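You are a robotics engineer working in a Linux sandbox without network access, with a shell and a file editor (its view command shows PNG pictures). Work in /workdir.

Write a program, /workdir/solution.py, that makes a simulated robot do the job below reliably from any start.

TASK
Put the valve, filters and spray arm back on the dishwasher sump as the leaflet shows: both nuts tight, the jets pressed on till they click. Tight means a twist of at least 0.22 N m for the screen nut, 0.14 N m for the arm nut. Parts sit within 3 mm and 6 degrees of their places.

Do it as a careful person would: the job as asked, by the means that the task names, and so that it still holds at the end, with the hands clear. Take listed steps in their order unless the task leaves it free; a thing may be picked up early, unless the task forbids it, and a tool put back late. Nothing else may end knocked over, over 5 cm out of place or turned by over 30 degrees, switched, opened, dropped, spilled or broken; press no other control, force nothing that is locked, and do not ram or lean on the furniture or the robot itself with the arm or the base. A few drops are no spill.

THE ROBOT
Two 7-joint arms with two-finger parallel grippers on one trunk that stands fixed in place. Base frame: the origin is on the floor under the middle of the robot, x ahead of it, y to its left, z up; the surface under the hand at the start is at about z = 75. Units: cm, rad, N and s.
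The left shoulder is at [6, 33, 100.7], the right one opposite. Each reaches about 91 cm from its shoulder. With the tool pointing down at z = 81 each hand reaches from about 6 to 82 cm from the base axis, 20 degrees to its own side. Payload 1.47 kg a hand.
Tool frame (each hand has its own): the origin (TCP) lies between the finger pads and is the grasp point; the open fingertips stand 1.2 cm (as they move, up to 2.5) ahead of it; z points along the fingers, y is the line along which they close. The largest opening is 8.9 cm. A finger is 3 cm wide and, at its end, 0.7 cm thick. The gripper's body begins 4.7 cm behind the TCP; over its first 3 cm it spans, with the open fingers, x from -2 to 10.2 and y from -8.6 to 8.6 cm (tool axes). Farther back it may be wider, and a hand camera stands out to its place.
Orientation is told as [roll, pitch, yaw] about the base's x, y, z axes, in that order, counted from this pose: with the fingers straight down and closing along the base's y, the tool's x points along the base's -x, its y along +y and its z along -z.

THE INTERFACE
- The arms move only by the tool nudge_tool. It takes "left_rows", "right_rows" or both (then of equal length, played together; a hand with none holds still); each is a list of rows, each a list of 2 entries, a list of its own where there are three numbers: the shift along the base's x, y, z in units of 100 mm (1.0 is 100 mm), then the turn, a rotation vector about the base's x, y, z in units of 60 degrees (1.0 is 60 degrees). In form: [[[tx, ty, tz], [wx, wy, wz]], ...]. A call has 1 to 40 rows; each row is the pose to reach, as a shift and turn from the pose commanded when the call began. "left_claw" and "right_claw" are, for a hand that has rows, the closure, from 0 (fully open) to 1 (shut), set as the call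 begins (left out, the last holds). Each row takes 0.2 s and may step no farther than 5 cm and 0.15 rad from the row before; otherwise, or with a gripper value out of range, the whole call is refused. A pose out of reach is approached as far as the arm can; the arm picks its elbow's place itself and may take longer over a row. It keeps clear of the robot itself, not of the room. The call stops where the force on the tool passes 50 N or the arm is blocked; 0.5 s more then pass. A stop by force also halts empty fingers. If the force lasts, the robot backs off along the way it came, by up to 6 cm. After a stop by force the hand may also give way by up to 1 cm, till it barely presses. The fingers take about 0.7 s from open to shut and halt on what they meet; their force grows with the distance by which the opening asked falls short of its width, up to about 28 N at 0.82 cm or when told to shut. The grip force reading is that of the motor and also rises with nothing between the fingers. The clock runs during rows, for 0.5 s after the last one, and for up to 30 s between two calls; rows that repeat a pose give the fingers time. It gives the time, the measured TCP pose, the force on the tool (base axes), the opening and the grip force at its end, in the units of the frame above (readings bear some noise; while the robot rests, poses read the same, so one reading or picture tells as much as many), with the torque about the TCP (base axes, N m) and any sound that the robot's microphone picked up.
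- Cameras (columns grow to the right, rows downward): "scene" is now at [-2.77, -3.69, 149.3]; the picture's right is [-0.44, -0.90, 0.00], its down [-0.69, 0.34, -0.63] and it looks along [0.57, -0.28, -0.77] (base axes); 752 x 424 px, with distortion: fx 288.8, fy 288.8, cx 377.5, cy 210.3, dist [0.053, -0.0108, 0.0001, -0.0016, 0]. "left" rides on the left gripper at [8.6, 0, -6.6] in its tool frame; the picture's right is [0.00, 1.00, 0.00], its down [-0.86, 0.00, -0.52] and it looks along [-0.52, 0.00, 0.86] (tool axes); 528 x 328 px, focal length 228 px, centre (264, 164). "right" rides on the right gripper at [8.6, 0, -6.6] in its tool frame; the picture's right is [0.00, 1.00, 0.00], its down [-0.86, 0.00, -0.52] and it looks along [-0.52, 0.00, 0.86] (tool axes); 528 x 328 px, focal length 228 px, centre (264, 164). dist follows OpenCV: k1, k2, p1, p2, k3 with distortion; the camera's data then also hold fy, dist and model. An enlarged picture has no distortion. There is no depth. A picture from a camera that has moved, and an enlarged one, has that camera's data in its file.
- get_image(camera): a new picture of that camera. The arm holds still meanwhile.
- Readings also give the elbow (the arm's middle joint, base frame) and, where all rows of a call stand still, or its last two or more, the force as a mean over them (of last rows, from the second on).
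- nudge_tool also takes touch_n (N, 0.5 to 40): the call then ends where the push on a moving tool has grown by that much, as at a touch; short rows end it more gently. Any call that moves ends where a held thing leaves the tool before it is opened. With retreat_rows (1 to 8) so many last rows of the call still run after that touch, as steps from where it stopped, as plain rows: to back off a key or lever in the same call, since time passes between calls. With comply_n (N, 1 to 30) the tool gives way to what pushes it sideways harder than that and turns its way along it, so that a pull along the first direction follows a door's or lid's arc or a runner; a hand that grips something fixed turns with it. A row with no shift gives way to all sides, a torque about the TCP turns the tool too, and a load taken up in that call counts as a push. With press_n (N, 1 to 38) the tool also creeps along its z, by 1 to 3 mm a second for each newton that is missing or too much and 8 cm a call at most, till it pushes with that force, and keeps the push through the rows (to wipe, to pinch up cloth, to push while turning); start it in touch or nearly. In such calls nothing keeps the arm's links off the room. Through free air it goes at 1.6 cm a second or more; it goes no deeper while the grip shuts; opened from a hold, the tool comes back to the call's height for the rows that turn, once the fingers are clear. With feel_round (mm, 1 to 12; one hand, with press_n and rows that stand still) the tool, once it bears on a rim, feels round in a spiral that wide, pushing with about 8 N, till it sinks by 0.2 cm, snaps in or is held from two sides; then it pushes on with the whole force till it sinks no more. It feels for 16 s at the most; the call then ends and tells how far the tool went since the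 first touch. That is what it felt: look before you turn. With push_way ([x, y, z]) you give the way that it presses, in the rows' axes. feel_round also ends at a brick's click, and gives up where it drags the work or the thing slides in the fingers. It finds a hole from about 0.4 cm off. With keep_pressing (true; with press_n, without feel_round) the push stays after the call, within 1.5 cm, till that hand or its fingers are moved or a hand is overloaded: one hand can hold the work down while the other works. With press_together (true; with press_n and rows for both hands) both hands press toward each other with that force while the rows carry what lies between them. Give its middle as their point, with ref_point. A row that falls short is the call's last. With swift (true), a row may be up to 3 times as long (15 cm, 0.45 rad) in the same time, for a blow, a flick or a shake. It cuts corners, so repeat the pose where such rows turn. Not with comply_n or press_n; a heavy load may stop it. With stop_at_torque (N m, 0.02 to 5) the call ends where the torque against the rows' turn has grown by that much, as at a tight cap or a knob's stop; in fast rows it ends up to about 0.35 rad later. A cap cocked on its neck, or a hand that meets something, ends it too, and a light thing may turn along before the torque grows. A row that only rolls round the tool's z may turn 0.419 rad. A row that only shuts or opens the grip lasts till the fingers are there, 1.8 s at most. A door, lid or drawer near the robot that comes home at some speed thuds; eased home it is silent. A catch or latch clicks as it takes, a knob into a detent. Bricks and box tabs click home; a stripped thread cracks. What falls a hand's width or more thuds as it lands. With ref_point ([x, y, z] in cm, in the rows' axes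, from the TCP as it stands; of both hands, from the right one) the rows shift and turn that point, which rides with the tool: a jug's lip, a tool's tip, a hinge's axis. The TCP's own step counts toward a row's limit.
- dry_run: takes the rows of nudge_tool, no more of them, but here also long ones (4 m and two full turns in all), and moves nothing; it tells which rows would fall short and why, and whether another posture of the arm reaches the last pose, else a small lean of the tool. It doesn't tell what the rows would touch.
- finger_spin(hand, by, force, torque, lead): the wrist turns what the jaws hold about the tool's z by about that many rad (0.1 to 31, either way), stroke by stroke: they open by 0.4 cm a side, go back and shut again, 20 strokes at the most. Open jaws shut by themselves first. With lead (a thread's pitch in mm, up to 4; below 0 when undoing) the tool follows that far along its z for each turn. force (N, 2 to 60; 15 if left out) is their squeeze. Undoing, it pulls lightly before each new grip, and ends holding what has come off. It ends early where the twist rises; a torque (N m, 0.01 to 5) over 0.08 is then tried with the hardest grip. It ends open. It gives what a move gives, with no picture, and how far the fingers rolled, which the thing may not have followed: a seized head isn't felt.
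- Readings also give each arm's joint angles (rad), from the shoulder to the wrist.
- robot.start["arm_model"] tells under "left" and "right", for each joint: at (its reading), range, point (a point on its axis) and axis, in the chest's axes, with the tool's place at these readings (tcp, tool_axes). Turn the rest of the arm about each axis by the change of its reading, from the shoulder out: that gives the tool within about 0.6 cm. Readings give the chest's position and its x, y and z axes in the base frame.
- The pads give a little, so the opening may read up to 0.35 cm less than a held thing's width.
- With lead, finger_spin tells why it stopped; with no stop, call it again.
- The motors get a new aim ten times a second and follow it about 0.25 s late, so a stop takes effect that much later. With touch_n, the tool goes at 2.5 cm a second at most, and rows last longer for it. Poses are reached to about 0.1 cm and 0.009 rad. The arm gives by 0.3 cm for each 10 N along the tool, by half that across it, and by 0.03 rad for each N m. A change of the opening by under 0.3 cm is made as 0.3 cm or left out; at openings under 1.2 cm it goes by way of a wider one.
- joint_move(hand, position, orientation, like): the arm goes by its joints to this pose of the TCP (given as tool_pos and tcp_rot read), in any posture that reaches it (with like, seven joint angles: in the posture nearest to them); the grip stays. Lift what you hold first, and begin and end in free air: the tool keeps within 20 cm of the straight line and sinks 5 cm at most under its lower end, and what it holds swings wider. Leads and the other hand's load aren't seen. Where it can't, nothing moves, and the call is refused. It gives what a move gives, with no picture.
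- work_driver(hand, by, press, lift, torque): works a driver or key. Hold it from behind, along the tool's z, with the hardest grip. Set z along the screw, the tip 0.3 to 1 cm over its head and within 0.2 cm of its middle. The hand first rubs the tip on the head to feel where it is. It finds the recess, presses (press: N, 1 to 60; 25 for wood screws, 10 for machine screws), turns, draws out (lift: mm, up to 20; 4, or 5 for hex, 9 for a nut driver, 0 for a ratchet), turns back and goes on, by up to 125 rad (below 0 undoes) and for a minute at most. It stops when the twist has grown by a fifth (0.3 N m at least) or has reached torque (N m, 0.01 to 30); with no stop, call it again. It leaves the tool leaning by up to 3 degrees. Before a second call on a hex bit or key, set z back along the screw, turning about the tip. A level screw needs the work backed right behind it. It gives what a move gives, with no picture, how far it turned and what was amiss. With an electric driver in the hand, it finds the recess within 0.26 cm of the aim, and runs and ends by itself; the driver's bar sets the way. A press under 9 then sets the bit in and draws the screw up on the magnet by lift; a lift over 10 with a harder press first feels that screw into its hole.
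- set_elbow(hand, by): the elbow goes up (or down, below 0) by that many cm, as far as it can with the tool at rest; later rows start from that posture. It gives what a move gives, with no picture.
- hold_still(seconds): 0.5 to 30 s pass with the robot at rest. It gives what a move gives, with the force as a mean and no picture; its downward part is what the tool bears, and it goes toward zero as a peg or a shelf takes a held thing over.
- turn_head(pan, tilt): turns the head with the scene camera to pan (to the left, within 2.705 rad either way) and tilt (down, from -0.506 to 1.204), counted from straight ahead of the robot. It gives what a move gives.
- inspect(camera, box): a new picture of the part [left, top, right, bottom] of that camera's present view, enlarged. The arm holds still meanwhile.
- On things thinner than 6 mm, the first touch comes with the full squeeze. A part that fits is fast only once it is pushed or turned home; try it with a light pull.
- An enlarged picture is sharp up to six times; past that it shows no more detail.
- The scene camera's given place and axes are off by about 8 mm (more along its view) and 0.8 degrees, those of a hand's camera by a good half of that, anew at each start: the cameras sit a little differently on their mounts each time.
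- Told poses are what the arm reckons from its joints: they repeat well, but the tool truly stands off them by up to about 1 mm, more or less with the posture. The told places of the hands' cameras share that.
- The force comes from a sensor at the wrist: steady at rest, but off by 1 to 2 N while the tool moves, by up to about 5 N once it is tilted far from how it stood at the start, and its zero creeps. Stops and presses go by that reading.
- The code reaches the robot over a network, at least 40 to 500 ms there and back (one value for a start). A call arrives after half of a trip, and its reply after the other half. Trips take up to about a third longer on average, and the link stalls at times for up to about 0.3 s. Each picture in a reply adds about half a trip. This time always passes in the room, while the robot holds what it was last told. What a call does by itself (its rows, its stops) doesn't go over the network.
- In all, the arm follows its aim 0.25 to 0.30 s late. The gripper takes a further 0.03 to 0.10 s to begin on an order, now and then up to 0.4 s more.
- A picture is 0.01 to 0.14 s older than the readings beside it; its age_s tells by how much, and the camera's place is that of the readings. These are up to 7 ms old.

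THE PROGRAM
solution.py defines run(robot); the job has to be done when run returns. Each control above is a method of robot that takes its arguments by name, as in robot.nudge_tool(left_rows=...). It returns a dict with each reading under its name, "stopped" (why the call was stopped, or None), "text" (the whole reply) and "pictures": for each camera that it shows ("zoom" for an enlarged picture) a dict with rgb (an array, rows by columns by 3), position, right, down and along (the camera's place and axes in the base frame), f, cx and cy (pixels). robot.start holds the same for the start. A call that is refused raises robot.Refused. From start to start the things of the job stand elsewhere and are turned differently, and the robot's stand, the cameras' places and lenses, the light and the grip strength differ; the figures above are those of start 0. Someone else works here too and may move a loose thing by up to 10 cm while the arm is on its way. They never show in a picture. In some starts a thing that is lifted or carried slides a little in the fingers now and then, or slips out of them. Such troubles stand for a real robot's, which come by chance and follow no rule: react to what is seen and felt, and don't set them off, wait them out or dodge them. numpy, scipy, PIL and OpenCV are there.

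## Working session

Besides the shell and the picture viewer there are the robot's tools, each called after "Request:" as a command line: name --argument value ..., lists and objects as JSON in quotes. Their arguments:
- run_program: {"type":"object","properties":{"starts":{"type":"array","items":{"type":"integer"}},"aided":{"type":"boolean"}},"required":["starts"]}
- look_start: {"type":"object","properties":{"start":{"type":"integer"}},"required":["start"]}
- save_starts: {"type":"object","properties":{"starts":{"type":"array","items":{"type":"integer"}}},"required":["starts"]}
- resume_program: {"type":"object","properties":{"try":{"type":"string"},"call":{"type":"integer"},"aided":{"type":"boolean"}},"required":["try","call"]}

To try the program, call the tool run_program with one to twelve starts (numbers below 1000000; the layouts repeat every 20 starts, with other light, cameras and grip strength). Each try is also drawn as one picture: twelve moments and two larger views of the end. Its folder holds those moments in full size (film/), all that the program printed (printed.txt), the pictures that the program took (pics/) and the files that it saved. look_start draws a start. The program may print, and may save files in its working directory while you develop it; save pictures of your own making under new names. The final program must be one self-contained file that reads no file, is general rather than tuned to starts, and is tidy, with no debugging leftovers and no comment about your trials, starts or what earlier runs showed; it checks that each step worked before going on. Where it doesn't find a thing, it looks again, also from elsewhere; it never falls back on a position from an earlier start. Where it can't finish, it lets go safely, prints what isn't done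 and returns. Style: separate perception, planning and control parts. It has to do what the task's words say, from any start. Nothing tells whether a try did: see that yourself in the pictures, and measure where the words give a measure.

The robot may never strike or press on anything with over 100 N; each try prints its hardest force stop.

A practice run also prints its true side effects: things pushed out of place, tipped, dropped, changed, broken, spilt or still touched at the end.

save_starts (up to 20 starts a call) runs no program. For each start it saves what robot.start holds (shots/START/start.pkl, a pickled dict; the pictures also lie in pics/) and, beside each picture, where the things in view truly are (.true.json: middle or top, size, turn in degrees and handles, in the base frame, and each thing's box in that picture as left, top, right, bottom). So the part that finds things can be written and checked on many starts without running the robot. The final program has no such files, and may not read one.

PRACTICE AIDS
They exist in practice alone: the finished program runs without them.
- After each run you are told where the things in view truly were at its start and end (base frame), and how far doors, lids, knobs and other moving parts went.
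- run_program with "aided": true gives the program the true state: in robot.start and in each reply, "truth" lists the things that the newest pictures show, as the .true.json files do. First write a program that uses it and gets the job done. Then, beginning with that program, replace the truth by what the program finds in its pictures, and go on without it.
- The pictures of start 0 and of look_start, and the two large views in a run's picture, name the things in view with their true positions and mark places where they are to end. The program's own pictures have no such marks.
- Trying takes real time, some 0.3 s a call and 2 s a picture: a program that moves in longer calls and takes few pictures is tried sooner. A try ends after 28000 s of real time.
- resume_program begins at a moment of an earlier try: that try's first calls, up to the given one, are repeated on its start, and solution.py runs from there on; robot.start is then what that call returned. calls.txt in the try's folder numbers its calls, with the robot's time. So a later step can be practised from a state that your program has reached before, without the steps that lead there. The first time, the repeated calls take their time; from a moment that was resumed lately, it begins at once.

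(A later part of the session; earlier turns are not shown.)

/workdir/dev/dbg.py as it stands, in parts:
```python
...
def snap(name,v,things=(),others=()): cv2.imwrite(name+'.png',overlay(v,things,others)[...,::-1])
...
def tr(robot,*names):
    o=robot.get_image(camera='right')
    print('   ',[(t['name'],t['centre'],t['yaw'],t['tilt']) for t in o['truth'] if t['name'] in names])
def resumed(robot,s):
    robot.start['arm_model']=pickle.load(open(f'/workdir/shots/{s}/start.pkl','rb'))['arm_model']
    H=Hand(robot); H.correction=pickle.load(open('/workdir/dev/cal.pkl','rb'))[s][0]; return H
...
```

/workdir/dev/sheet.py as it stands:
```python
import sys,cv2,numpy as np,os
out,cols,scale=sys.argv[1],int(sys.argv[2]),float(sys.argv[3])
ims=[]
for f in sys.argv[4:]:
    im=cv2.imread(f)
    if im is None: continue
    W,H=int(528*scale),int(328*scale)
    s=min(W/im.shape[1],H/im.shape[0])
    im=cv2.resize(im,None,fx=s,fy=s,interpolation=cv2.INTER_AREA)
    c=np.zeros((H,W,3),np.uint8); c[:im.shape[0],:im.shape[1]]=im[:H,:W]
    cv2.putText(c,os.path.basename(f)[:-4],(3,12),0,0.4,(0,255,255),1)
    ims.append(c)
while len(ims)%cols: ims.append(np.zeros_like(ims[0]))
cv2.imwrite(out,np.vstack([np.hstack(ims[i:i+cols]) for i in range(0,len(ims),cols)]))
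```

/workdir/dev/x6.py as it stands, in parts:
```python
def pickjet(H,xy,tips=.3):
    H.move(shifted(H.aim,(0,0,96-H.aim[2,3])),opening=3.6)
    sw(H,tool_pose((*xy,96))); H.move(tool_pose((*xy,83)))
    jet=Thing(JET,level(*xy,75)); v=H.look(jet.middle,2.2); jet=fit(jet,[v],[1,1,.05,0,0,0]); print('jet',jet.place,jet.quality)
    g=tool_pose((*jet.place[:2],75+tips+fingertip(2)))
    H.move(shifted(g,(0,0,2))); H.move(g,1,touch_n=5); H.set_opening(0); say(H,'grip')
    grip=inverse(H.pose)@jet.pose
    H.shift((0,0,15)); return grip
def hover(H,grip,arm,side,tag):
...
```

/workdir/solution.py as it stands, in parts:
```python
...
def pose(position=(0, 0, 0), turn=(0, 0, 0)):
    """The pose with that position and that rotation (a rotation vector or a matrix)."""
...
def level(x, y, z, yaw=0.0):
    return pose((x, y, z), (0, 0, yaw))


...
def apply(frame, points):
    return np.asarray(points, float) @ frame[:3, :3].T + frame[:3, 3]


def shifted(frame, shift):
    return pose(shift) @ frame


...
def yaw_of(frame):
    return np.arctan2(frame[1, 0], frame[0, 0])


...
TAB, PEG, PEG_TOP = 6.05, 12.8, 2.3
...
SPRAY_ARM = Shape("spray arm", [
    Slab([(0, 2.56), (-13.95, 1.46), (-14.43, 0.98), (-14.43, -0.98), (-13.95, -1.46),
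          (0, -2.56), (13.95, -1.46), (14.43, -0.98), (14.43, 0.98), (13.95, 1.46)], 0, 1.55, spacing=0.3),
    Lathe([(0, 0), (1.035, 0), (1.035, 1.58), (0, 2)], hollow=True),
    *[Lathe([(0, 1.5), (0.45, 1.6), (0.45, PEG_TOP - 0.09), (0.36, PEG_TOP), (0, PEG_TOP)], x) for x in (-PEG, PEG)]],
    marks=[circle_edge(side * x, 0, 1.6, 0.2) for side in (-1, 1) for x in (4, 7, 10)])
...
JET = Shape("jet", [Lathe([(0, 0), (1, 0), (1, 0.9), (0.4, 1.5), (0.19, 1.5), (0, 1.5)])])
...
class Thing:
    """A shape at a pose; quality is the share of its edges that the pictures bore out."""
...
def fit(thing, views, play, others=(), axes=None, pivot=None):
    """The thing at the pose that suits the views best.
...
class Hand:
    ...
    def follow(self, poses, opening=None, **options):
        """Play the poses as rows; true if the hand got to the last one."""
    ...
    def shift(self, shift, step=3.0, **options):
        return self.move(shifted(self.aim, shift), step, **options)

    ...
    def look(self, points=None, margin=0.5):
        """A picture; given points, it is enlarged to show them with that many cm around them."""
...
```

```bash
cd /workdir && cat dev/lib.py dev/geo.py dev/dbg.py dev/x7.py dev/x6.py dev/lay2.py
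```

```text
import sys,glob,pickle,time,os,json
_src=''.join(open(f).read() for f in sorted(glob.glob('/workdir/src/*.py')))
open('/tmp/_sol.py','w').write(_src)
exec(compile(_src,'/tmp/_sol.py','exec'))
np.set_printoptions(precision=3,suppress=True,linewidth=170)
R_DOWN=np.diag([-1.0,1.0,-1.0])
def tool_of(p): return pose(p['tcp'],Rotation.from_euler('xyz',p['rpy']).as_matrix()@R_DOWN)
def mkview(p,corr=np.eye(4)):
    return View(p,corr,Thing(finger_shape(round(p.get('w',8.9),1)),tool_of(p)))
def data(s): return pickle.load(open(f'/workdir/runs/013_start{s}/data.pkl','rb'))
def overlay(v,things,others=(),gamma=.7):
    im=(255*(v.rgb/255)**gamma).astype(np.uint8).copy()
    for t in things:
        e=v.visible_edges(t,[o for o in list(others)+list(things) if o is not t])
        if not len(e): continue
        s=v.edge_support(e,t.pose[None],1.5)[0]
        for u,q in zip(v.project(apply(t.pose,e[:,:3])),s):
            cv2.circle(im,tuple(np.round(u*16).astype(int)),13,(0,255,255) if q>.4 else (255,0,255),-1,cv2.LINE_AA,4)
    return im
def sheet(ims,cols,out='/workdir/pics/a.png',scale=1):
    ims=[cv2.resize(i,None,fx=scale,fy=scale,interpolation=cv2.INTER_AREA if scale<1 else cv2.INTER_CUBIC) if scale!=1 else i for i in ims]
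    H=max(i.shape[0] for i in ims); W=max(i.shape[1] for i in ims)
    ims=[np.pad(i,((0,H-i.shape[0]),(0,W-i.shape[1]),(0,0))) for i in ims]
    while len(ims)%cols: ims.append(np.zeros_like(ims[0]))
    cv2.imwrite(out,np.vstack([np.hstack(ims[i:i+cols]) for i in range(0,len(ims),cols)])[...,::-1])
def label(im,text):
    im=np.ascontiguousarray(im); cv2.putText(im,text,(4,14),0,.45,(0,0,0),3); cv2.putText(im,text,(4,14),0,.45,(255,255,0),1); return im
SHAPES={'check valve':VALVE,'filter screen':SCREEN,'fine filter':FINE_FILTER,'coarse filter':COARSE_FILTER,'thrust ring':RING,'spray arm':SPRAY_ARM,'screen nut':SCREEN_NUT,'arm nut':ARM_NUT,'spray jet':JET,'dishwasher sump':SUMP}
def true_thing(t):
    c=t['centre']; y=t['yaw']*DEG; n=t['name']; z=t['foot_top_z'][0]
    if n=='dishwasher sump': return Thing(SUMP,level(c[0],c[1],75,y+np.pi)@pose((2.5,2.15,0)))
    if n=='filter screen': return Thing(SCREEN,level(c[0],c[1],z,y+np.pi)@pose((2.5,0,0)))
    return Thing(SHAPES[n],level(c[0],c[1],z,y))
def runpic(run,n,corr=np.eye(4),w=8.9):
    f=glob.glob(f'/workdir/runs/{run}*/pics/{n:03d}_*.png')[0]
    p=json.load(open(f[:-4]+'.json')); p['rgb']=cv2.imread(f)[...,::-1].copy()
    v=View(p,corr); v.tool=v.told@inverse(CAMERA_MOUNT); v.fingers=Thing(finger_shape(round(w,1)),v.tool); return v
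exec(open('/workdir/dev/lib.py').read())
CAL=pickle.load(open('/workdir/dev/cal.pkl','rb'))
def refine(build,G,groups,play,rounds=3,first=None,rng=None,wpx=1.5):
    """groups: list of [views, pose]"""
    for r in range(rounds):
        sh=build(G)
        for g in groups:
            f=fit(Thing(sh,g[1]),g[0],first if r==0 and first else play); g[1]=f.pose; g[2:]=[f.quality]
        print('quality',np.round([g[2] for g in groups],2))
        for k in G:
            base=build(G); R=(rng or {}).get(k,.12)/(1+r)
            def score(val):
                s=build({**G,k:val}); tot=0;n=0
                for vs,P,_ in groups:
                    for v in vs:
                        e=v.visible_edges(Thing(s,P))
                        if len(e): tot+=v.edge_support(e,P[None],wpx+(rounds-1-r)*.7)[0].sum(); n+=len(e)
                return tot/n
            xs=G[k]+np.linspace(-R,R,7); xs=xs[xs>0.011] if G[k]>0 else xs; ys=np.array([score(x) for x in xs]); i=int(np.clip(ys.argmax(),1,len(xs)-2))
            a,b,c=ys[i-1:i+2]; G[k]=round(float(xs[i]+(xs[1]-xs[0])*np.clip(.5*(a-c)/min(a-2*b+c,-1e-9),-1,1)),3)
        print(r,G,flush=True)
    return build(G)
def parts(name,starts=range(12)):
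    out=[]
    for s in starts:
        D=data(s)
        for i,t in enumerate(D['truth']):
            if t['name']==name and f'p{i}' in D['pics']: out.append([[mkview(D['pics'][f'p{i}'],CAL[s][0])],true_thing(t).pose]); break
    return out

# ---------------- dev helpers ----------------
import pickle, time, os
np.set_printoptions(precision=3,suppress=True,linewidth=170)
def overlay(v,things,others=(),gamma=.7):
    im=(255*(v.rgb/255)**gamma).astype(np.uint8).copy()
    for t in things:
        e=v.visible_edges(t,[o for o in list(others)+list(things) if o is not t])
        if not len(e): continue
        s=v.edge_support(e,t.pose[None],1.5)[0]
        for u,q in zip(v.project(apply(t.pose,e[:,:3])),s):
            cv2.circle(im,tuple(np.round(u*16).astype(int)),13,(0,255,255) if q>.4 else (255,0,255),-1,cv2.LINE_AA,4)
    return im
def snap(name,v,things=(),others=()): cv2.imwrite(name+'.png',overlay(v,things,others)[...,::-1])
def say(H,tag):
    o=H.reply
    extra=[l for l in o['text'].split('\n') if not l.startswith(('left','right','chest','head','time_s'))]
    print(tag,o['time_s'],H.pose[:3,3],'F',H.force,'T',H.torque,'w',H.opening,o['right_grip_force'],extra or '')
def tr(robot,*names):
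    o=robot.get_image(camera='right')
    print('   ',[(t['name'],t['centre'],t['yaw'],t['tilt']) for t in o['truth'] if t['name'] in names])
def resumed(robot,s):
    robot.start['arm_model']=pickle.load(open(f'/workdir/shots/{s}/start.pkl','rb'))['arm_model']
    H=Hand(robot); H.correction=pickle.load(open('/workdir/dev/cal.pkl','rb'))[s][0]; return H
def sw(H,goal):
    ok=H.swing(goal,H.arm.posture(goal))
    if not ok: say(H,'swing failed')
def pickjet(H,xy,tips=.3):
    H.move(shifted(H.aim,(0,0,96-H.aim[2,3])),opening=3.6)
    sw(H,tool_pose((*xy,96))); H.move(tool_pose((*xy,83)))
    jet=Thing(JET,level(*xy,75)); v=H.look(jet.middle,2.2); jet=fit(jet,[v],[1,1,.05,0,0,0]); print('jet',jet.place,jet.quality)
    g=tool_pose((*jet.place[:2],75+tips+fingertip(2)))
    H.move(shifted(g,(0,0,2))); H.move(g,1,touch_n=5); H.set_opening(0); say(H,'grip')
    grip=inverse(H.pose)@jet.pose
    H.shift((0,0,15)); return grip
def hover(H,grip,arm,side,tag):
    peg=apply(arm.pose,(side*PEG,0,PEG_TOP))
    goal=tool_pose((0,0,0)); goal=shifted(goal,peg+[0,0,1.6]-(goal@grip)[:3,3])
    sw(H,shifted(goal,(0,0,3))); H.move(goal)
    jet=Thing(JET,H.pose@grip); v=H.look([jet.middle,peg,apply(arm.pose,(side*10,0,1.6))],1.2)
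    j2=fit(jet,[v],[.3,.1,.03,0,.02,0],axes=H.pose[:3,:3]); print('in hand',j2.place-jet.place,tilt_of(j2.pose),j2.quality)
    a2=fit(arm,[v],[.15,.1,.05,0,0,.06],[j2],pivot=arm.place); peg=apply(a2.pose,(side*PEG,0,PEG_TOP)); print('peg',peg,a2.quality)
    snap(tag,v,[j2,a2])
    return inverse(H.pose)@j2.pose,a2,peg
def run(robot):
    H=resumed(robot,5)
    L=told_pose(robot.start,'left')
    robot.nudge_tool(left_rows=rows_from(L,between(L,tool_pose((35,28,112),0),4)))
    H.shift((0,0,114-H.aim[2,3])); sw(H,tool_pose((40,-13,110)))
    grip=pickjet(H,(40.02,-13.1))
    arm=Thing(SPRAY_ARM,level(66.77,-15.32,75,3*DEG))
    grip,arm,peg=hover(H,grip,arm,-1,'hov0')
    for d in [(.3,0),(-.3,0),(0,.3),(.2,0),(-.2,0),(0,-.2),(.1,0),(-.1,0),(0,.1),(0,0)]:
        H.shift(peg+[*d,.3]-(H.aim@grip)[:3,3]); 
        H.shift((0,0,-1.1),.1,touch_n=2.5); say(H,f'{d} {((H.pose@grip)[:3,3]-peg).round(2)}')
        H.shift((0,0,1))
    tr(robot,'spray jet','spray arm')
    H.shift(peg+[0,0,.2]-(H.aim@grip)[:3,3]); say(H,'over')
    for i in range(20):
        dx=-.04*(H.force[2]>2.5)
        H.follow([shifted(H.aim,(dx/2,0,-.07)),shifted(H.aim,(dx,0,-.14))]); say(H,f'down {(H.pose@grip)[2,3]-peg[2]:.2f}')
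        if i%4==3: tr(robot,'spray jet','spray arm')
        if 'click' in H.reply['text'] or H.force[2]>26: break
    tr(robot,'spray jet','spray arm')
    H.set_opening(3.2); H.shift((0,0,4)); tr(robot,'spray jet','spray arm','dishwasher sump'); snap('end',H.look(peg+[1,0,0],3))
def pickjet(H,xy,tips=.3):
    H.move(shifted(H.aim,(0,0,96-H.aim[2,3])),opening=3.6)
    sw(H,tool_pose((*xy,96))); H.move(tool_pose((*xy,83)))
    jet=Thing(JET,level(*xy,75)); v=H.look(jet.middle,2.2); jet=fit(jet,[v],[1,1,.05,0,0,0]); print('jet',jet.place,jet.quality)
    g=tool_pose((*jet.place[:2],75+tips+fingertip(2)))
    H.move(shifted(g,(0,0,2))); H.move(g,1,touch_n=5); H.set_opening(0); say(H,'grip')
    grip=inverse(H.pose)@jet.pose
    H.shift((0,0,15)); return grip
def hover(H,grip,arm,side,tag):
    peg=apply(arm.pose,(side*PEG,0,PEG_TOP))
    goal=tool_pose((0,0,0)); goal=shifted(goal,peg+[0,0,1.6]-(goal@grip)[:3,3])
    sw(H,shifted(goal,(0,0,3))); H.move(goal)
    jet=Thing(JET,H.pose@grip); v=H.look([jet.middle,peg,apply(arm.pose,(side*10,0,1.6))],1.2)
    j2=fit(jet,[v],[.3,.1,.03,0,.02,0],axes=H.pose[:3,:3]); print('in hand',j2.place-jet.place,tilt_of(j2.pose),j2.quality)
    a2=fit(arm,[v],[.15,.1,.05,0,0,.06],[j2],pivot=arm.place); peg=apply(a2.pose,(side*PEG,0,PEG_TOP)); print('peg',peg,a2.quality)
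    snap(tag,v,[j2,a2])
    return inverse(H.pose)@j2.pose,a2,peg
def run(robot):
    H=resumed(robot,5)
    grip=pickjet(H,(40.02,-13.1))
    arm=Thing(SPRAY_ARM,level(64.62,-30,84.05))
    grip,arm,peg=hover(H,grip,arm,-1,'hov0')
    H.shift(peg+[-.05,0,.2]-(H.aim@grip)[:3,3]); say(H,'over')
    for i in range(16):
        dx=-.06*(H.force[2]>2.5)
        H.follow([shifted(H.aim,(dx/2,0,-.1)),shifted(H.aim,(dx,0,-.2))]); say(H,f'down {(H.pose@grip)[2,3]-peg[2]:.2f}')
        if i%3==2: v=H.look(peg+[1,0,0],3); snap(f'd{i:02d}',v); tr(robot,'spray jet','spray arm')
        if 'click' in H.reply['text'] or H.force[2]>26: break
    tr(robot,'spray jet','spray arm')
    H.set_opening(3.2); H.shift((0,0,4)); tr(robot,'spray jet','spray arm','dishwasher sump'); snap('end',H.look(peg+[1,0,0],3))
import json,numpy as np,collections
sz=collections.defaultdict(set)
def things(s):
    th={}
    for c in ['scene','right','left']:
        for t in json.load(open(f'/workdir/shots/{s}/pics/000_{c}.true.json'))['things']:
            th[(t['name'],tuple(t['centre']))]=t
    return list(th.values())
if __name__=='__main__':
  for s in range(20):
    T=things(s); line=f'{s:2d} '
    for t in T:
        sz[t['name']].add(tuple(t['size']))
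    for t in T:
        if t['name']=='filter screen':
            a=np.radians(t['yaw']); tab=np.array(t['centre'][:2])-8.55*np.array([np.cos(a),np.sin(a)])
            line+=f"screen {t['centre'][:2]} yaw {t['yaw']} tab {tab.round(1)} "
    for n in('dishwasher sump','dishwasher leaflet','spray arm'):
        for t in T:
            if t['name']==n: line+=f"{n[-5:]} {t['centre'][:2]} {t['yaw']} "
    print(line,len(T))
  for k,v in sz.items(): print(k,v)
```

View /workdir/start0/pics/000_scene.png

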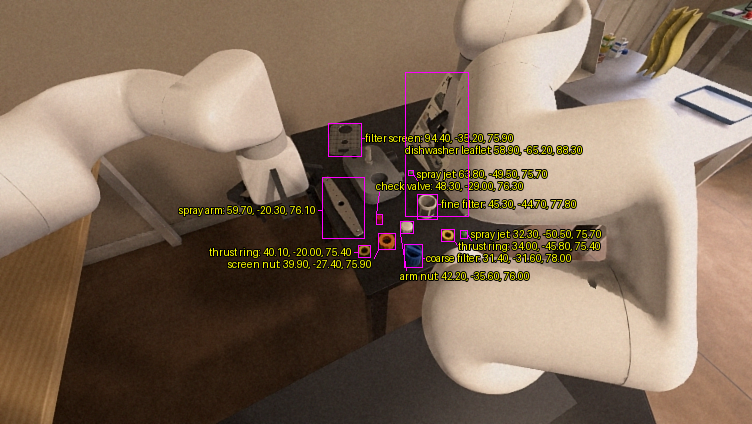

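```bash
cd /workdir && cat dev/base.py | head -150; ls runs/016_start5 runs/016_start5/pics; cat runs/016_start5/printed.txt
```

```text
import numpy as np, cv2, pickle, os, time
from scipy.spatial.transform import Rotation as Rot

R_DOWN = np.diag([-1.0, 1.0, -1.0])
def rpy2R(r): return Rot.from_euler('xyz', r).as_matrix() @ R_DOWN
def R2rpy(R): return Rot.from_matrix(R @ R_DOWN.T).as_euler('xyz')
def down(yaw=0, pitch=0, roll=0):
    """yaw about z after pitch/roll, degrees"""
    return rpy2R(np.radians([roll, pitch, yaw]))

class Arm:
    def __init__(s, robot, hand):
        s.r = robot; s.h = hand
        st = robot.start
        s.p = np.array(st[hand+'_tool_pos'], float); s.R = rpy2R(st[hand+'_tcp_rot'])
        s.last = st
    def sync(s, out):
        s.last = out
        s.p = np.array(out[s.h+'_tool_pos'], float); s.R = rpy2R(out[s.h+'_tcp_rot'])
    def rows(s, p, R, step=4.0, rstep=0.14, n=None):
        d = np.asarray(p, float) - s.p
        w = Rot.from_matrix(R @ s.R.T).as_rotvec()
        if n is None:
            n = max(1, int(np.ceil(np.linalg.norm(d)/step)), int(np.ceil(np.linalg.norm(w)/rstep)))
        return [[(d*k/n/10).tolist(), (w*k/n/(np.pi/3)).tolist()] for k in range(1, n+1)]
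    def move(s, p=None, R=None, claw=None, step=4.0, hold=0, n=None, **kw):
        p = s.p if p is None else np.asarray(p, float); R = s.R if R is None else R
        rows = s.rows(p, R, step, n=n); rows += [rows[-1]]*hold
        a = {s.h+'_rows': rows}
        if claw is not None: a[s.h+'_claw'] = claw
        out = s.r.nudge_tool(**a, **kw)
        s.last = out
        if out['stopped']: s.sync(out)
        else: s.p = p.copy(); s.R = R.copy()
        return out
    def show(s, tag=''):
        o = s.last; h = s.h
        print(tag, 't', o['time_s'], 'pos', o[h+'_tool_pos'], 'rot', o[h+'_tcp_rot'], 'F', o[h+'_ft_force'], 'T', o[h+'_wrist_torque'], 'open', o[h+'_opening'], o[h+'_grip_force'], 'q', o[h+'_joint angles'], 'stop', o['stopped'])

def mosaic(robot, cam, box, k=6):
    """k-times enlarged picture of box, from tiles; returns a picture dict"""
    w, h = 528/k, 328/k
    l, t, r, b = box
    nx = int(np.ceil((r-l)/(w-1))); ny = int(np.ceil((b-t)/(h-1)))
    W = int((r-l)*k); H = int((b-t)*k)
    big = np.zeros((H, W, 3), np.uint8)
    f = 227.8*k; cx = (264-l)*k; cy = (164-t)*k
    for j in range(ny):
        for i in range(nx):
            x0 = min(l+i*(w-1), 528-w); y0 = min(t+j*(h-1), 328-h)
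            z = robot.inspect(camera=cam, box=[x0, y0, x0+w, y0+h])['pictures']['zoom']
            s = f/z['f']
            M = np.array([[s, 0, cx-s*z['cx']], [0, s, cy-s*z['cy']]])
            im = cv2.warpAffine(z['rgb'], M, (W, H)); m = cv2.warpAffine(np.full(z['rgb'].shape[:2], 255, np.uint8), M, (W, H)) > 250
            big[m] = im[m]
    p = dict(z); p.update(rgb=big, f=f, cx=cx, cy=cy)
    return p
def save(name, p):
    cv2.imwrite(name+'.png', p['rgb'][:, :, ::-1]); pickle.dump(p, open(name+'.pkl', 'wb'))

def project(p, X):
    d = np.asarray(X, float) - p['position']
    z = d @ p['along']
    return np.stack([p['cx'] + p['f']*(d @ p['right'])/z, p['cy'] + p['f']*(d @ p['down'])/z], -1)
def campose(arm):
    R = arm.R
    return dict(position=arm.p + R @ [8.6, 0, -6.6], right=R @ [0, 1, 0], down=R @ [-0.8555, 0, -0.5178], along=R @ [-0.5178, 0, 0.8555], f=227.8, cx=264, cy=164)
def zoom_at(robot, arm, X, k=6, name=None):
    u = project(campose(arm), X); w, h = 528/k, 328/k
    x0 = float(np.clip(u[0]-w/2, 0, 528-w)); y0 = float(np.clip(u[1]-h/2, 0, 328-h))
    z = robot.inspect(camera=arm.h, box=[x0, y0, x0+w, y0+h])['pictures']['zoom']
    z['tcp'] = np.array(arm.last[arm.h+'_tool_pos']); z['rpy'] = np.array(arm.last[arm.h+'_tcp_rot'])
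    if name: save(name, z)
    return z
def T(robot, name, i=0):
    return [t for t in robot.start['truth'] if t['name'] == name][i]

class Kin:
    def __init__(s, start, hand):
        m = start['arm_model'][hand]
        s.at = np.array(m['at']); s.lim = np.array(m['range'])
        C = np.array(start['chest axes']).T; c = np.array(start['chest position'])
        s.pts = np.array(m['point']) @ C.T + c; s.ax = np.array(m['axis']) @ C.T
        s.ax /= np.linalg.norm(s.ax, axis=1)[:, None]
        s.p0 = C @ m['tcp'] + c; s.R0 = Rot.from_matrix(C @ np.array(m['tool_axes']).T).as_matrix()
        s.side = 1 if hand == 'right' else -1
    def fk(s, q):
        R = np.eye(3); t = np.zeros(3); P = []; A = []
        for i in range(7):
            P.append(R @ s.pts[i] + t); A.append(R @ s.ax[i])
            Ri = cv2.Rodrigues(s.ax[i]*(q[i]-s.at[i]))[0]
            t = t + R @ (s.pts[i] - Ri @ s.pts[i]); R = R @ Ri
        return R @ s.p0 + t, R @ s.R0, np.array(P), np.array(A)
    def ik(s, p, R, q0=None):
        d = p - s.pts[0]; head = np.arctan2(d[1], d[0])
        yaw = np.arctan2(-R[1, 0], -R[0, 0])
        q7 = np.pi - (yaw-head) % (2*np.pi)
        pref = np.array([s.side*head, 0.4, 0, 1.3, 0, 1.0, s.side*q7])
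        q = pref.copy() if q0 is None else np.array(q0, float)
        for it in range(150):
            pp, RR, P, A = s.fk(q)
            e = np.r_[p-pp, 20*cv2.Rodrigues(R @ RR.T)[0].ravel()]
            J = np.vstack([np.cross(A, pp-P).T, 20*A.T])
            Ji = J.T @ np.linalg.inv(J @ J.T + (0.05+0.3*np.linalg.norm(e))*np.eye(6))
            z = np.zeros(7); z[2] = -q[2]
            dq = Ji @ e + 0.5*(z - Ji @ (J @ z))
            q = np.clip(q + dq*min(1, 0.4/max(1e-9, np.abs(dq).max())), s.lim[:, 0]+0.03, s.lim[:, 1]-0.03)
            if np.linalg.norm(e) < 0.01 and np.abs(dq).max() < 2e-3: break
        return q, np.linalg.norm(e)
def jmove(arm, p, R):
    if not hasattr(arm, 'kin'): arm.kin = Kin(arm.r.start if 'arm_model' in arm.r.start else pickle.load(open('/workdir/shots/5/start.pkl','rb')), arm.h)
    q, e = arm.kin.ik(np.array(p, float), R)
    out = arm.r.joint_move(hand=arm.h, position=[float(v) for v in p], orientation=R2rpy(R).tolist(), like=q.tolist())
    arm.last = out; arm.p = np.array(p, float); arm.R = R
    return out, q, e

def tip(w): return float(np.sqrt(5.5**2-(w/2-0.9)**2)-3.0)
def claw(w): return float(np.clip(1-w/8.88,0,1))
def go(A, p=None, R=None, **kw):
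    A.sync(A.last); o = A.move(p, R, **kw); A.sync(o); return o
def fine(A, p, R):
    for i in range(3):
        go(A, p, R)
        if np.linalg.norm(A.p-p) < 0.025: break
def say(A, tag):
    o=A.last; h=A.h
    extra=[l for l in o['text'].split('\n') if not l.startswith(('left','right','chest','head','time_s'))]
    print(tag, o['time_s'], o[h+'_tool_pos'], o[h+'_tcp_rot'], 'F', o[h+'_ft_force'], 'T', o[h+'_wrist_torque'], 'w', o[h+'_opening'], o[h+'_grip_force'], extra or '')
def tr(robot, *names):
    o = robot.get_image(camera='right')
    print('   ', [(t['name'], t['centre'], t['yaw'], t['tilt']) for t in o['truth'] if t['name'] in names])
def pick(A, xy, ztip, w, yaw, pre=1.5, up=95):
    R=down(yaw); z=ztip+tip(w)
    go(A, [*A.p[:2], max(up,A.p[2])], claw=claw(w+pre))
    jmove(A, [*xy, up], R); fine(A, np.array([*xy, z+4]), R)
    go(A, [*xy, z], R, step=1, touch_n=5); say(A,'down')
    go(A, claw=1, hold=4); say(A,'grip')
    go(A, [*xy, up], R); say(A,'lift')
def lower(A, xy, z0, z1, R, n=4):
    fine(A, np.array([*xy, z0]), R); say(A,'over')
    go(A, [*xy, z1], R, step=0.3, touch_n=n); say(A,'lower')
runs/016_start5:
calls.txt
d02.png
d05.png
d08.png
d11.png
d14.png
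end.png
film
film.png
hov0.png
pics
printed.txt
solution.py

runs/016_start5/pics:
248_zoom.json
248_zoom.png
255_zoom.json
255_zoom.png
260_zoom.json
260_zoom.png
261_right.json
261_right.png
266_zoom.json
266_zoom.png
267_right.json
267_right.png
271_zoom.json
271_zoom.png
272_right.json
272_right.png
276_zoom.json
276_zoom.png
277_right.json
277_right.png
281_zoom.json
281_zoom.png
282_right.json
282_right.png
284_right.json
284_right.png
287_right.json
287_right.png
288_zoom.json
288_zoom.png
jet [ 40.06  -13.121  75.015] 0.860424816608429
grip 515.8 [ 40.07 -13.15  77.77] F [0.2 0.  0.8] T [0.01 0.02 0.02] w 1.99 28.1 
in hand [ 0.001 -0.038 -0.021] 0.003263951915280058 0.6610680818557739
peg [ 51.818 -29.989  86.331] 0.6515496969223022
over 523.6 [ 51.89 -30.01  89.4 ] F [ 0.4 -0.2  0.4] T [0.05 0.04 0.  ] w 1.99 28.0 
down 0.05 524.8 [ 51.79 -29.95  89.16] F [-0.4  0.1  0.2] T [ 0.   -0.07  0.01] w 1.99 27.9 
down -0.13 526.1 [ 51.8  -29.96  88.98] F [-0.1  0.   0.6] T [ 0.01 -0.02  0.02] w 1.99 27.6 
down -0.35 527.3 [ 51.81 -29.96  88.76] F [0.3 0.  0.9] T [0.01 0.02 0.01] w 1.99 28.3 
    [('spray arm', [64.5, -29.9, 85.3], -175.0, 2), ('spray jet', [51.6, -29.9, 86.7], -92.0, 0), ('spray jet', [45.8, -19.1, 75.7], -43.0, 0)]
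down -0.52 529.4 [ 51.84 -29.95  88.59] F [0.5 0.2 0.9] T [-0.01  0.03  0.01] w 1.99 27.7 
down -0.63 530.7 [ 51.83 -29.94  88.48] F [-0.2  0.1  2.7] T [-0.01  0.02  0.  ] w 1.99 28.5 
down -0.67 531.9 [ 51.83 -29.98  88.44] F [-1.1  0.3  6.3] T [-0.02  0.03 -0.01] w 1.99 28.3 
    [('spray arm', [64.5, -30.0, 85.3], -175.0, 4), ('spray jet', [51.6, -30.0, 86.4], -92.0, 0), ('spray jet', [45.8, -19.1, 75.7], -43.0, 0)]
down -0.73 534.0 [ 51.84 -29.95  88.38] F [-1.7  0.1 10.4] T [-0.08  0.11  0.  ] w 1.99 27.9 
down -0.77 535.3 [ 51.86 -29.95  88.34] F [-0.8  0.2  9.7] T [-0.06 -0.11  0.02] w 1.99 27.7 
down -0.81 536.5 [ 51.85 -29.93  88.3 ] F [-2.  0. 14.] T [-0.08  0.02  0.  ] w 1.99 27.7 
    [('spray arm', [64.5, -30.0, 85.3], -175.0, 4), ('spray jet', [51.7, -29.9, 86.3], -93.0, 3), ('spray jet', [45.8, -19.1, 75.7], -43.0, 0)]
down -0.84 538.6 [ 51.85 -29.92  88.27] F [-1.8 -0.3 17.2] T [-0.17  0.02  0.03] w 1.99 27.7 
down -0.88 539.9 [ 51.87 -29.92  88.23] F [ 0.1  0.  16.1] T [-0.13 -0.09  0.01] w 1.99 28.0 
down -0.92 541.1 [ 51.87 -29.92  88.19] F [-0.1  0.1 19.5] T [-0.18 -0.01  0.03] w 2.04 28.0 
    [('spray arm', [64.5, -30.0, 85.3], -175.0, 4), ('spray jet', [51.7, -29.9, 86.2], -95.0, 6), ('spray jet', [45.8, -19.1, 75.7], -43.0, 0)]
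down -1.06 543.2 [ 51.88 -29.91  88.05] F [ 0.   0.8 20.8] T [-0.16  0.02  0.03] w 2.04 27.9 
down -1.10 544.5 [ 51.87 -29.91  88.01] F [-0.1 -0.1 23.2] T [-0.2   0.02  0.01] w 2.04 28.4 
down -1.11 545.7 [ 51.87 -29.91  88.  ] F [-1.2 -0.2 25.3] T [-0.22  0.03  0.01] w 2.04 28.0 
    [('spray arm', [64.5, -30.0, 85.4], -175.0, 5), ('spray jet', [51.7, -29.9, 86.1], -95.0, 8), ('spray jet', [45.8, -19.1, 75.7], -43.0, 0)]
down -1.12 547.8 [ 51.87 -29.9   87.99] F [ 0.   0.1 27.9] T [-0.24  0.06 -0.01] w 2.04 27.7 
    [('spray arm', [64.5, -30.0, 85.4], -175.0, 5), ('spray jet', [51.7, -29.9, 86.1], -95.0, 8), ('spray jet', [45.8, -19.1, 75.7], -43.0, 0)]
    [('spray arm', [64.5, -30.0, 85.2], -173.0, 0), ('spray jet', [35.5, -52.6, 76.0], -90.0, 90), ('spray jet', [45.8, -19.1, 75.7], -43.0, 0), ('dishwasher sump', [62.0, -32.1, 81.4], -180.0, 0)]
```

```bash
cd /workdir && python3 - <<'E'
s=open('dev/x6.py').read()
head=s[:s.index('def run(')]
open('dev/jetlib.py','w').write(head+'''
def see_arm(H,arm,grip,side=-1,tag=None,play=[.1,.1,.1,.03,.05,.08]):
    jet=Thing(JET,H.pose@grip)
    v=H.look([apply(arm.pose,(side*14,0,1.6)),apply(arm.pose,(side*7,0,1.6))],2)
    a=fit(arm,[v],play,[jet],pivot=arm.place,axes=arm.pose[:3,:3])
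    if tag: snap(tag,v,[jet,a])
    return a
def rep(H,a,grip,tag,side=-1):
    peg=apply(a.pose,(side*PEG,0,PEG_TOP)); e=Rotation.from_matrix(a.pose[:3,:3]).as_euler('xyz',degrees=True)
    print(tag,'jet-peg',((H.pose@grip)[:3,3]-peg).round(2),'rpy',e.round(1),'q%.2f'%a.quality,'F',H.force,'T',H.torque,'snap' if 'snap' in H.reply['text'] else '')
''')
open('dev/x8.py','w').write('''
def run(robot):
    H=resumed(robot,5)
    grip=pickjet(H,(40.02,-13.1))
    arm=Thing(SPRAY_ARM,level(64.62,-30,84.05))
    grip,arm,peg=hover(H,grip,arm,-1,'hov0')
    for k,d in enumerate([(.7,0),(-.7,0),(0,.06),(0,-.06),(0,0),(.15,0),(-.15,0)]):
        arm=see_arm(H,Thing(SPRAY_ARM,level(64.62,-30,84.05,yaw_of(arm.pose))),grip,play=[.05,.05,.02,0,0,.15]); peg=apply(arm.pose,(-PEG,0,PEG_TOP))
        H.shift(peg+[*d,.25]-(H.aim@grip)[:3,3]); rep(H,arm,grip,f'--- {d}')
        for i in range(5):
            H.follow([shifted(H.aim,(0,0,-.05)),shifted(H.aim,(0,0,-.1)),shifted(H.aim,(0,0,-.15))])
            arm=see_arm(H,arm,grip,tag=f'k{k}_{i}' if i in(1,4) else None,play=[.03,.03,.03,.02,.02,.08]); rep(H,arm,grip,f'{(H.pose@grip)[2,3]-peg[2]:.2f}')
        tr(robot,'spray arm')
        H.shift((0,0,1.2),.3)
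''')
E
cat src/*.py dev/dbg.py dev/jetlib.py dev/x8.py > solution.py
```

```text
(no output)
```

Request:
resume_program --try "runs/011_start5" --call 200 --aided true

```text
start 5: the program ran to its end; ended at 620 s after 109 calls; force stops 0; side effects: wu jet0 is still touched; picture: runs/018_start5/film.png
truly, at the start (base frame, cm): check valve middle [37.5, -18.4, 76.3], turned -58.0 degrees; filter screen middle [84.4, -32.8, 75.9], turned -84.0 degrees; fine filter middle [44.4, -27.7, 77.8], turned 112.0 degrees; coarse filter middle [33.9, -24.4, 78.0], turned 159.0 degrees; thrust ring middle [36.4, -36.2, 75.4], turned -120.0 degrees; spray arm middle [66.6, -15.4, 76.1], turned -177.0 degrees; thrust ring middle [23.2, -10.5, 75.4], turned -38.0 degrees; screen nut middle [38.8, -54.2, 75.9], turned 24.0 degrees; arm nut middle [50.2, -46.8, 76.0], turned -95.0 degrees; spray jet middle [39.9, -13.1, 75.7], turned -92.0 degrees; spray jet middle [45.8, -19.1, 75.7], turned -43.0 degrees; dishwasher leaflet middle [68.0, -61.9, 88.3], turned 178.0 degrees; dishwasher sump middle [62.0, -32.2, 81.4], turned -180.0 degrees
truly, at the end (base frame, cm): filter screen middle [62.1, -30.0, 82.1], turned 180.0 degrees; fine filter middle [55.8, -30.0, 79.4], turned 142.0 degrees; coarse filter middle [55.7, -30.1, 80.2], turned 180.0 degrees; spray arm middle [64.4, -30.0, 85.2], turned 176.0 degrees; screen nut middle [64.5, -30.0, 82.4], turned -113.0 degrees; spray jet middle [51.6, -29.2, 87.8], turned -93.0 degrees; spray jet middle [45.8, -19.1, 75.7], turned -43.0 degrees; dishwasher sump middle [62.0, -32.1, 81.4], turned -180.0 degrees; dishwasher leaflet middle [68.0, -61.9, 88.3], turned 178.0 degrees
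3 0.01] 
0.13 jet-peg [ 0.   -0.02  0.14] rpy [ 0.4 -0.1 -2. ] q0.68 F [-0.1 -0.2  0.8] T [ 0.05 -0.02  0.01] 
0.03 jet-peg [-0.03 -0.47  0.03] rpy [ 0.7 -0.  -4.1] q0.64 F [ 0.2 -0.3  0.9] T [0.04 0.01 0.  ] 
-0.14 jet-peg [-0.   -0.52  0.02] rpy [ 0.8 -0.7 -4.3] q0.62 F [ 0.4 -0.1  1. ] T [0.02 0.04 0.02] 
-0.30 jet-peg [ 0.05 -0.44 -0.01] rpy [ 1.1 -1.3 -4.1] q0.63 F [ 0.3 -0.1  0.7] T [0.02 0.02 0.  ] 
-0.47 jet-peg [ 0.11 -0.51  0.02] rpy [ 1.2 -2.2 -4.2] q0.62 F [ 0.  -0.3  0.7] T [0.07 0.   0.01] 
    [('spray arm', [64.5, -30.0, 85.3], 176.0, 3)]
--- (0, 0) jet-peg [0.01 0.04 0.3 ] rpy [ 0.   0.  -4.2] q0.60 F [ 0.3 -0.1  0.3] T [0.04 0.03 0.  ] 
0.19 jet-peg [0.02 0.03 0.19] rpy [ 0.3 -0.  -4.1] q0.64 F [ 0.3 -0.5  0.5] T [0.1  0.03 0.  ] 
0.01 jet-peg [0.   0.22 0.05] rpy [ 0.3 -0.2 -3.3] q0.68 F [ 0.  -0.5  0.8] T [ 0.09 -0.02  0.02] 
-0.14 jet-peg [0.04 0.26 0.04] rpy [ 0.5 -0.8 -3.1] q0.66 F [0.4 0.1 0.7] T [0.   0.03 0.02] 
-0.31 jet-peg [0.1  0.26 0.05] rpy [ 0.9 -1.6 -3.2] q0.68 F [ 0.2 -0.1  0.7] T [0.04 0.02 0.01] 
-0.48 jet-peg [0.1  0.23 0.02] rpy [ 1.2 -2.2 -3.3] q0.63 F [0.1 0.1 0.6] T [0.01 0.   0.02] 
    [('spray arm', [64.5, -30.0, 85.3], 177.0, 3)]
--- (0.15, 0) jet-peg [ 0.15 -0.06  0.32] rpy [ 0.   0.  -3.4] q0.61 F [ 0.1 -0.7  0.3] T [0.11 0.   0.01] 
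0.13 jet-peg [0.17 0.02 0.14] rpy [ 0.3 -0.1 -3.2] q0.68 F [-0.3 -0.5  0.2] T [ 0.09 -0.06  0.02] 
0.03 jet-peg [0.11 0.01 0.08] rpy [ 0.4 -0.2 -3.4] q0.64 F [-0.5  0.1  0.8] T [0.02 0.04 0.02] 
-0.15 jet-peg [ 0.19 -0.02  0.08] rpy [ 0.6 -1.  -3.4] q0.65 F [-1.6  0.1  0.9] T [0.03 0.06 0.02] 
-0.28 jet-peg [ 0.18 -0.01  0.06] rpy [ 1.1 -1.5 -3.4] q0.64 F [-1.  0.  1.] T [0.04 0.02 0.01] 
-0.42 jet-peg [ 0.19 -0.01  0.03] rpy [ 1.4 -2.  -3.4] q0.68 F [-0.8 -0.3  0.7] T [0.07 0.01 0.02] 
    [('spray arm', [64.5, -30.0, 85.3], 176.0, 2)]
--- (-0.15, 0) jet-peg [-0.07  0.04  0.3 ] rpy [ 0.   0.  -3.6] q0.65 F [ 0.3 -0.2  0.6] T [0.06 0.02 0.02] 
0.21 jet-peg [-0.08  0.01  0.22] rpy [ 0.4 -0.1 -3.6] q0.65 F [0.1 0.1 0.5] T [0.01 0.01 0.02] 
0.01 jet-peg [-0.06 -0.02  0.22] rpy [ 0.5 -0.9 -3.7] q0.64 F [ 0.3 -0.4  0.9] T [0.09 0.01 0.01] 
-0.17 jet-peg [-0.01  0.02  0.18] rpy [ 0.8 -1.6 -3.7] q0.63 F [ 0.4 -0.2  0.5] T [0.05 0.02 0.02] 
-0.27 jet-peg [ 0.03 -0.    0.19] rpy [ 1.1 -2.  -3.7] q0.65 F [0.5 0.1 0.6] T [ 0.   -0.02  0.01] 
-0.45 jet-peg [0.04 0.02 0.17] rpy [ 1.2 -2.7 -3.6] q0.65 F [ 0.2 -0.1  0.9] T [ 0.04 -0.03  0.01] 
    [('spray arm', [64.5, -30.0, 85.3], 176.0, 3)]
```

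```bash
cd /workdir && cat runs/018_start5/printed.txt | cut -c1-90 && python3 dev/sheet.py pics/a.png 3 1 runs/018_start5/k{0,2,4}_{1,4}.png
```

```text
jet [ 40.055 -13.123  75.011] 0.8578236103057861
grip 515.8 [ 40.04 -13.15  77.86] F [-0.3 -0.1  0.6] T [ 0.03 -0.06  0.01] w 1.99 28.1 
in hand [-0.018 -0.035 -0.018] 0.005076805244574713 0.6661328077316284
peg [ 51.819 -29.992  86.338] 0.6480782628059387
--- (0.7, 0) jet-peg [0.7  0.01 0.31] rpy [ 0.   0.  -0.1] q0.59 F [-0.2  0.2  0.4] T [-0.
0.13 jet-peg [0.72 0.02 0.12] rpy [ 0.2  0.  -0.1] q0.66 F [0.  0.2 0.4] T [-0.01 -0.01  0
0.02 jet-peg [ 0.7 -0.  -0. ] rpy [ 0.4  0.1 -0.1] q0.66 F [-0.2 -0.1  0.5] T [ 0.04 -0.03
-0.13 jet-peg [ 0.77 -0.01 -0.02] rpy [ 0.5 -0.5 -0.2] q0.67 F [-0.1  0.3  0.6] T [-0.02 -
-0.29 jet-peg [0.79 0.04 0.05] rpy [ 0.6 -1.5 -0. ] q0.66 F [-0.3 -0.1  0.6] T [ 0.04 -0.0
-0.45 jet-peg [0.86 0.03 0.08] rpy [ 0.9 -2.3 -0.1] q0.66 F [0.1 0.1 0.9] T [0.   0.   0.0
    [('spray arm', [64.5, -30.0, 85.3], 180.0, 3)]
--- (-0.7, 0) jet-peg [-0.71  0.05  0.25] rpy [ 0.   0.  -0.1] q0.70 F [0.1 0.  0.5] T [0.
0.16 jet-peg [-0.65  0.09  0.18] rpy [ 0.2 -0.1  0.1] q0.55 F [-0.1  0.2  0.5] T [-0.02 -0
-0.01 jet-peg [-0.62  0.11  0.05] rpy [ 0.5 -0.3  0.1] q0.53 F [ 0.1 -0.4  0.7] T [0.08 0.
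-0.12 jet-peg [-0.61  0.06  0.07] rpy [ 0.6 -0.8  0. ] q0.54 F [ 0.  -0.2  1. ] T [ 0.04 -
-0.28 jet-peg [-0.61  0.04  0.09] rpy [ 0.8 -1.6  0.1] q0.54 F [0.  0.  0.9] T [ 0.01 -0.0
-0.44 jet-peg [-0.58  0.02  0.1 ] rpy [ 0.8 -2.4 -0.1] q0.56 F [-0.1 -0.2  0.9] T [ 0.05 -
    [('spray arm', [64.5, -30.0, 85.3], 180.0, 2)]
--- (0, 0.06) jet-peg [0.01 0.03 0.31] rpy [0.  0.  0.1] q0.54 F [ 0.2 -0.1  0.4] T [0.02 
0.17 jet-peg [0.02 0.05 0.19] rpy [ 0.  -0.1 -0.1] q0.64 F [-0.1  0.1  0.4] T [ 0.   -0.02
-0.01 jet-peg [ 0.02 -0.42  0.1 ] rpy [ 0.2 -0.4 -2.1] q0.63 F [0.3 0.  0.6] T [0.02 0.02 
-0.18 jet-peg [ 0.05 -0.4   0.04] rpy [ 0.4 -0.9 -2.1] q0.64 F [-0.1  0.1  0.9] T [ 0.   -
-0.27 jet-peg [ 0.05 -0.45  0.05] rpy [ 0.4 -1.4 -2.2] q0.63 F [-0.1  0.2  0.7] T [-0.02 -
-0.44 jet-peg [ 0.1  -0.41  0.01] rpy [ 0.5 -1.9 -2.1] q0.65 F [0.2 0.2 0.8] T [-0.02  0.0
    [('spray arm', [64.5, -30.0, 85.3], 178.0, 2)]
--- (0, -0.06) jet-peg [-0.   -0.    0.32] rpy [ 0.   0.  -2.1] q0.59 F [ 0.3 -0.2  0.7] T
0.13 jet-peg [ 0.   -0.02  0.14] rpy [ 0.4 -0.1 -2. ] q0.68 F [-0.1 -0.2  0.8] T [ 0.05 -0
0.03 jet-peg [-0.03 -0.47  0.03] rpy [ 0.7 -0.  -4.1] q0.64 F [ 0.2 -0.3  0.9] T [0.04 0.0
-0.14 jet-peg [-0.   -0.52  0.02] rpy [ 0.8 -0.7 -4.3] q0.62 F [ 0.4 -0.1  1. ] T [0.02 0.
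-0.30 jet-peg [ 0.05 -0.44 -0.01] rpy [ 1.1 -1.3 -4.1] q0.63 F [ 0.3 -0.1  0.7] T [0.02 0.
-0.47 jet-peg [ 0.11 -0.51  0.02] rpy [ 1.2 -2.2 -4.2] q0.62 F [ 0.  -0.3  0.7] T [0.07 0.
    [('spray arm', [64.5, -30.0, 85.3], 176.0, 3)]
--- (0, 0) jet-peg [0.01 0.04 0.3 ] rpy [ 0.   0.  -4.2] q0.60 F [ 0.3 -0.1  0.3] T [0.04 
0.19 jet-peg [0.02 0.03 0.19] rpy [ 0.3 -0.  -4.1] q0.64 F [ 0.3 -0.5  0.5] T [0.1  0.03 0
0.01 jet-peg [0.   0.22 0.05] rpy [ 0.3 -0.2 -3.3] q0.68 F [ 0.  -0.5  0.8] T [ 0.09 -0.02
-0.14 jet-peg [0.04 0.26 0.04] rpy [ 0.5 -0.8 -3.1] q0.66 F [0.4 0.1 0.7] T [0.   0.03 0.0
-0.31 jet-peg [0.1  0.26 0.05] rpy [ 0.9 -1.6 -3.2] q0.68 F [ 0.2 -0.1  0.7] T [0.04 0.02 
-0.48 jet-peg [0.1  0.23 0.02] rpy [ 1.2 -2.2 -3.3] q0.63 F [0.1 0.1 0.6] T [0.01 0.   0.0
    [('spray arm', [64.5, -30.0, 85.3], 177.0, 3)]
--- (0.15, 0) jet-peg [ 0.15 -0.06  0.32] rpy [ 0.   0.  -3.4] q0.61 F [ 0.1 -0.7  0.3] T 
0.13 jet-peg [0.17 0.02 0.14] rpy [ 0.3 -0.1 -3.2] q0.68 F [-0.3 -0.5  0.2] T [ 0.09 -0.06
0.03 jet-peg [0.11 0.01 0.08] rpy [ 0.4 -0.2 -3.4] q0.64 F [-0.5  0.1  0.8] T [0.02 0.04 0
-0.15 jet-peg [ 0.19 -0.02  0.08] rpy [ 0.6 -1.  -3.4] q0.65 F [-1.6  0.1  0.9] T [0.03 0.
-0.28 jet-peg [ 0.18 -0.01  0.06] rpy [ 1.1 -1.5 -3.4] q0.64 F [-1.  0.  1.] T [0.04 0.02 
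-0.42 jet-peg [ 0.19 -0.01  0.03] rpy [ 1.4 -2.  -3.4] q0.68 F [-0.8 -0.3  0.7] T [0.07 0.
    [('spray arm', [64.5, -30.0, 85.3], 176.0, 2)]
--- (-0.15, 0) jet-peg [-0.07  0.04  0.3 ] rpy [ 0.   0.  -3.6] q0.65 F [ 0.3 -0.2  0.6] T
0.21 jet-peg [-0.08  0.01  0.22] rpy [ 0.4 -0.1 -3.6] q0.65 F [0.1 0.1 0.5] T [0.01 0.01 0
0.01 jet-peg [-0.06 -0.02  0.22] rpy [ 0.5 -0.9 -3.7] q0.64 F [ 0.3 -0.4  0.9] T [0.09 0.0
-0.17 jet-peg [-0.01  0.02  0.18] rpy [ 0.8 -1.6 -3.7] q0.63 F [ 0.4 -0.2  0.5] T [0.05 0.
-0.27 jet-peg [ 0.03 -0.    0.19] rpy [ 1.1 -2.  -3.7] q0.65 F [0.5 0.1 0.6] T [ 0.   -0.0
-0.45 jet-peg [0.04 0.02 0.17] rpy [ 1.2 -2.7 -3.6] q0.65 F [ 0.2 -0.1  0.9] T [ 0.04 -0.0
    [('spray arm', [64.5, -30.0, 85.3], 176.0, 3)]
```

View /workdir/pics/a.png

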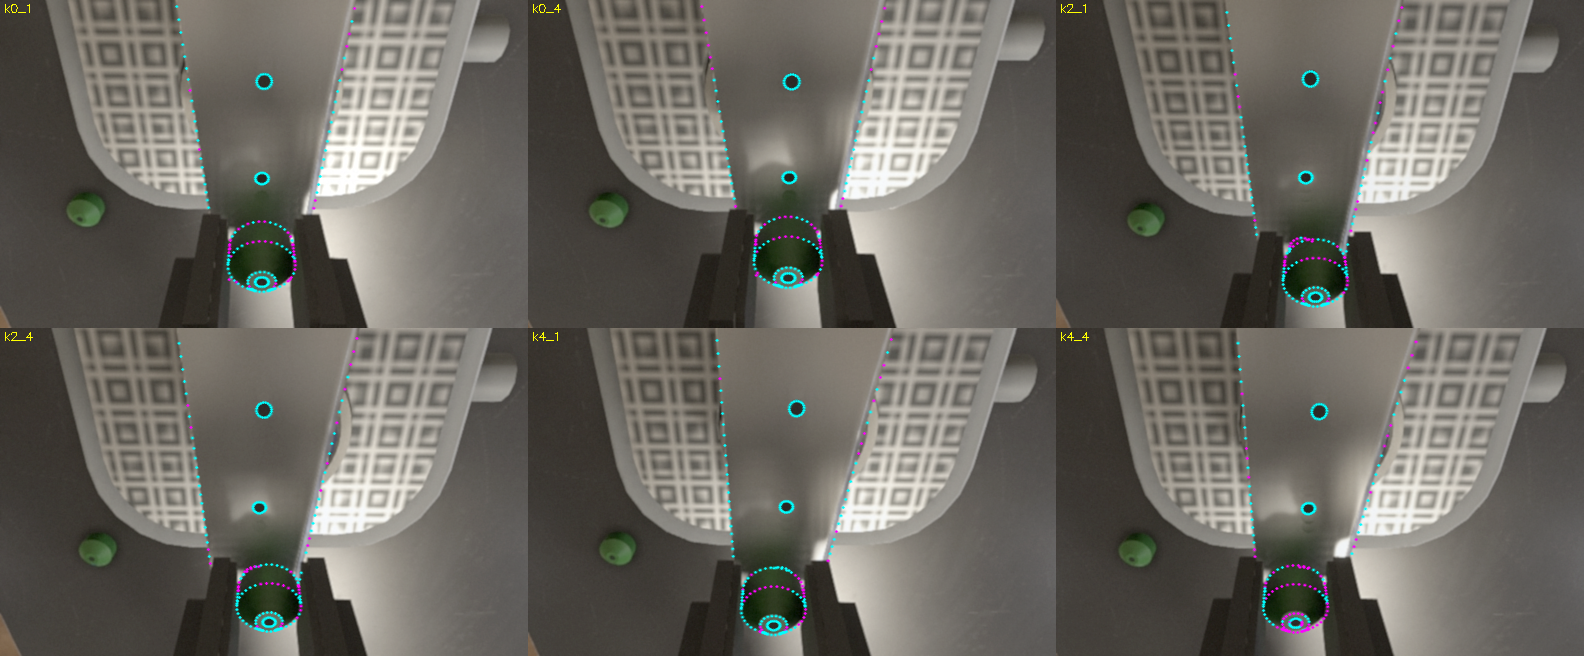

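```bash
cd /workdir && cat > dev/x9.py <<'E'

def run(robot):
    H=resumed(robot,5)
    grip=pickjet(H,(40.02,-13.1))
    arm=Thing(SPRAY_ARM,level(64.62,-30,84.05))
    grip,arm,peg=hover(H,grip,arm,-1,'hov0')
    H.shift(peg+[.35,0,.25]-(H.aim@grip)[:3,3]); rep(H,arm,grip,'over')
    H.shift((0,0,-.7),.15); arm=see_arm(H,arm,grip,play=[.03,.03,.03,.02,.06,.08]); rep(H,arm,grip,'tilt')
    for i in range(8):
        H.shift((0,0,-.12),.06); arm=see_arm(H,arm,grip,play=[.03,.03,.03,.02,.02,.03]); rep(H,arm,grip,f'{(H.pose@grip)[2,3]-peg[2]:.2f}')
        if H.force[2]>4: break
    for i in range(14):
        H.shift((-.07,0,0),.035); arm=see_arm(H,arm,grip,play=[.03,.03,.03,.02,.02,.03],tag=f's{i:02d}'); rep(H,arm,grip,f'slide {((H.pose@grip)[:3,3]-peg).round(2)}')
    tr(robot,'spray arm','spray jet')
E
cat src/*.py dev/dbg.py dev/jetlib.py dev/x9.py > solution.py
```

```text
(no output)
```

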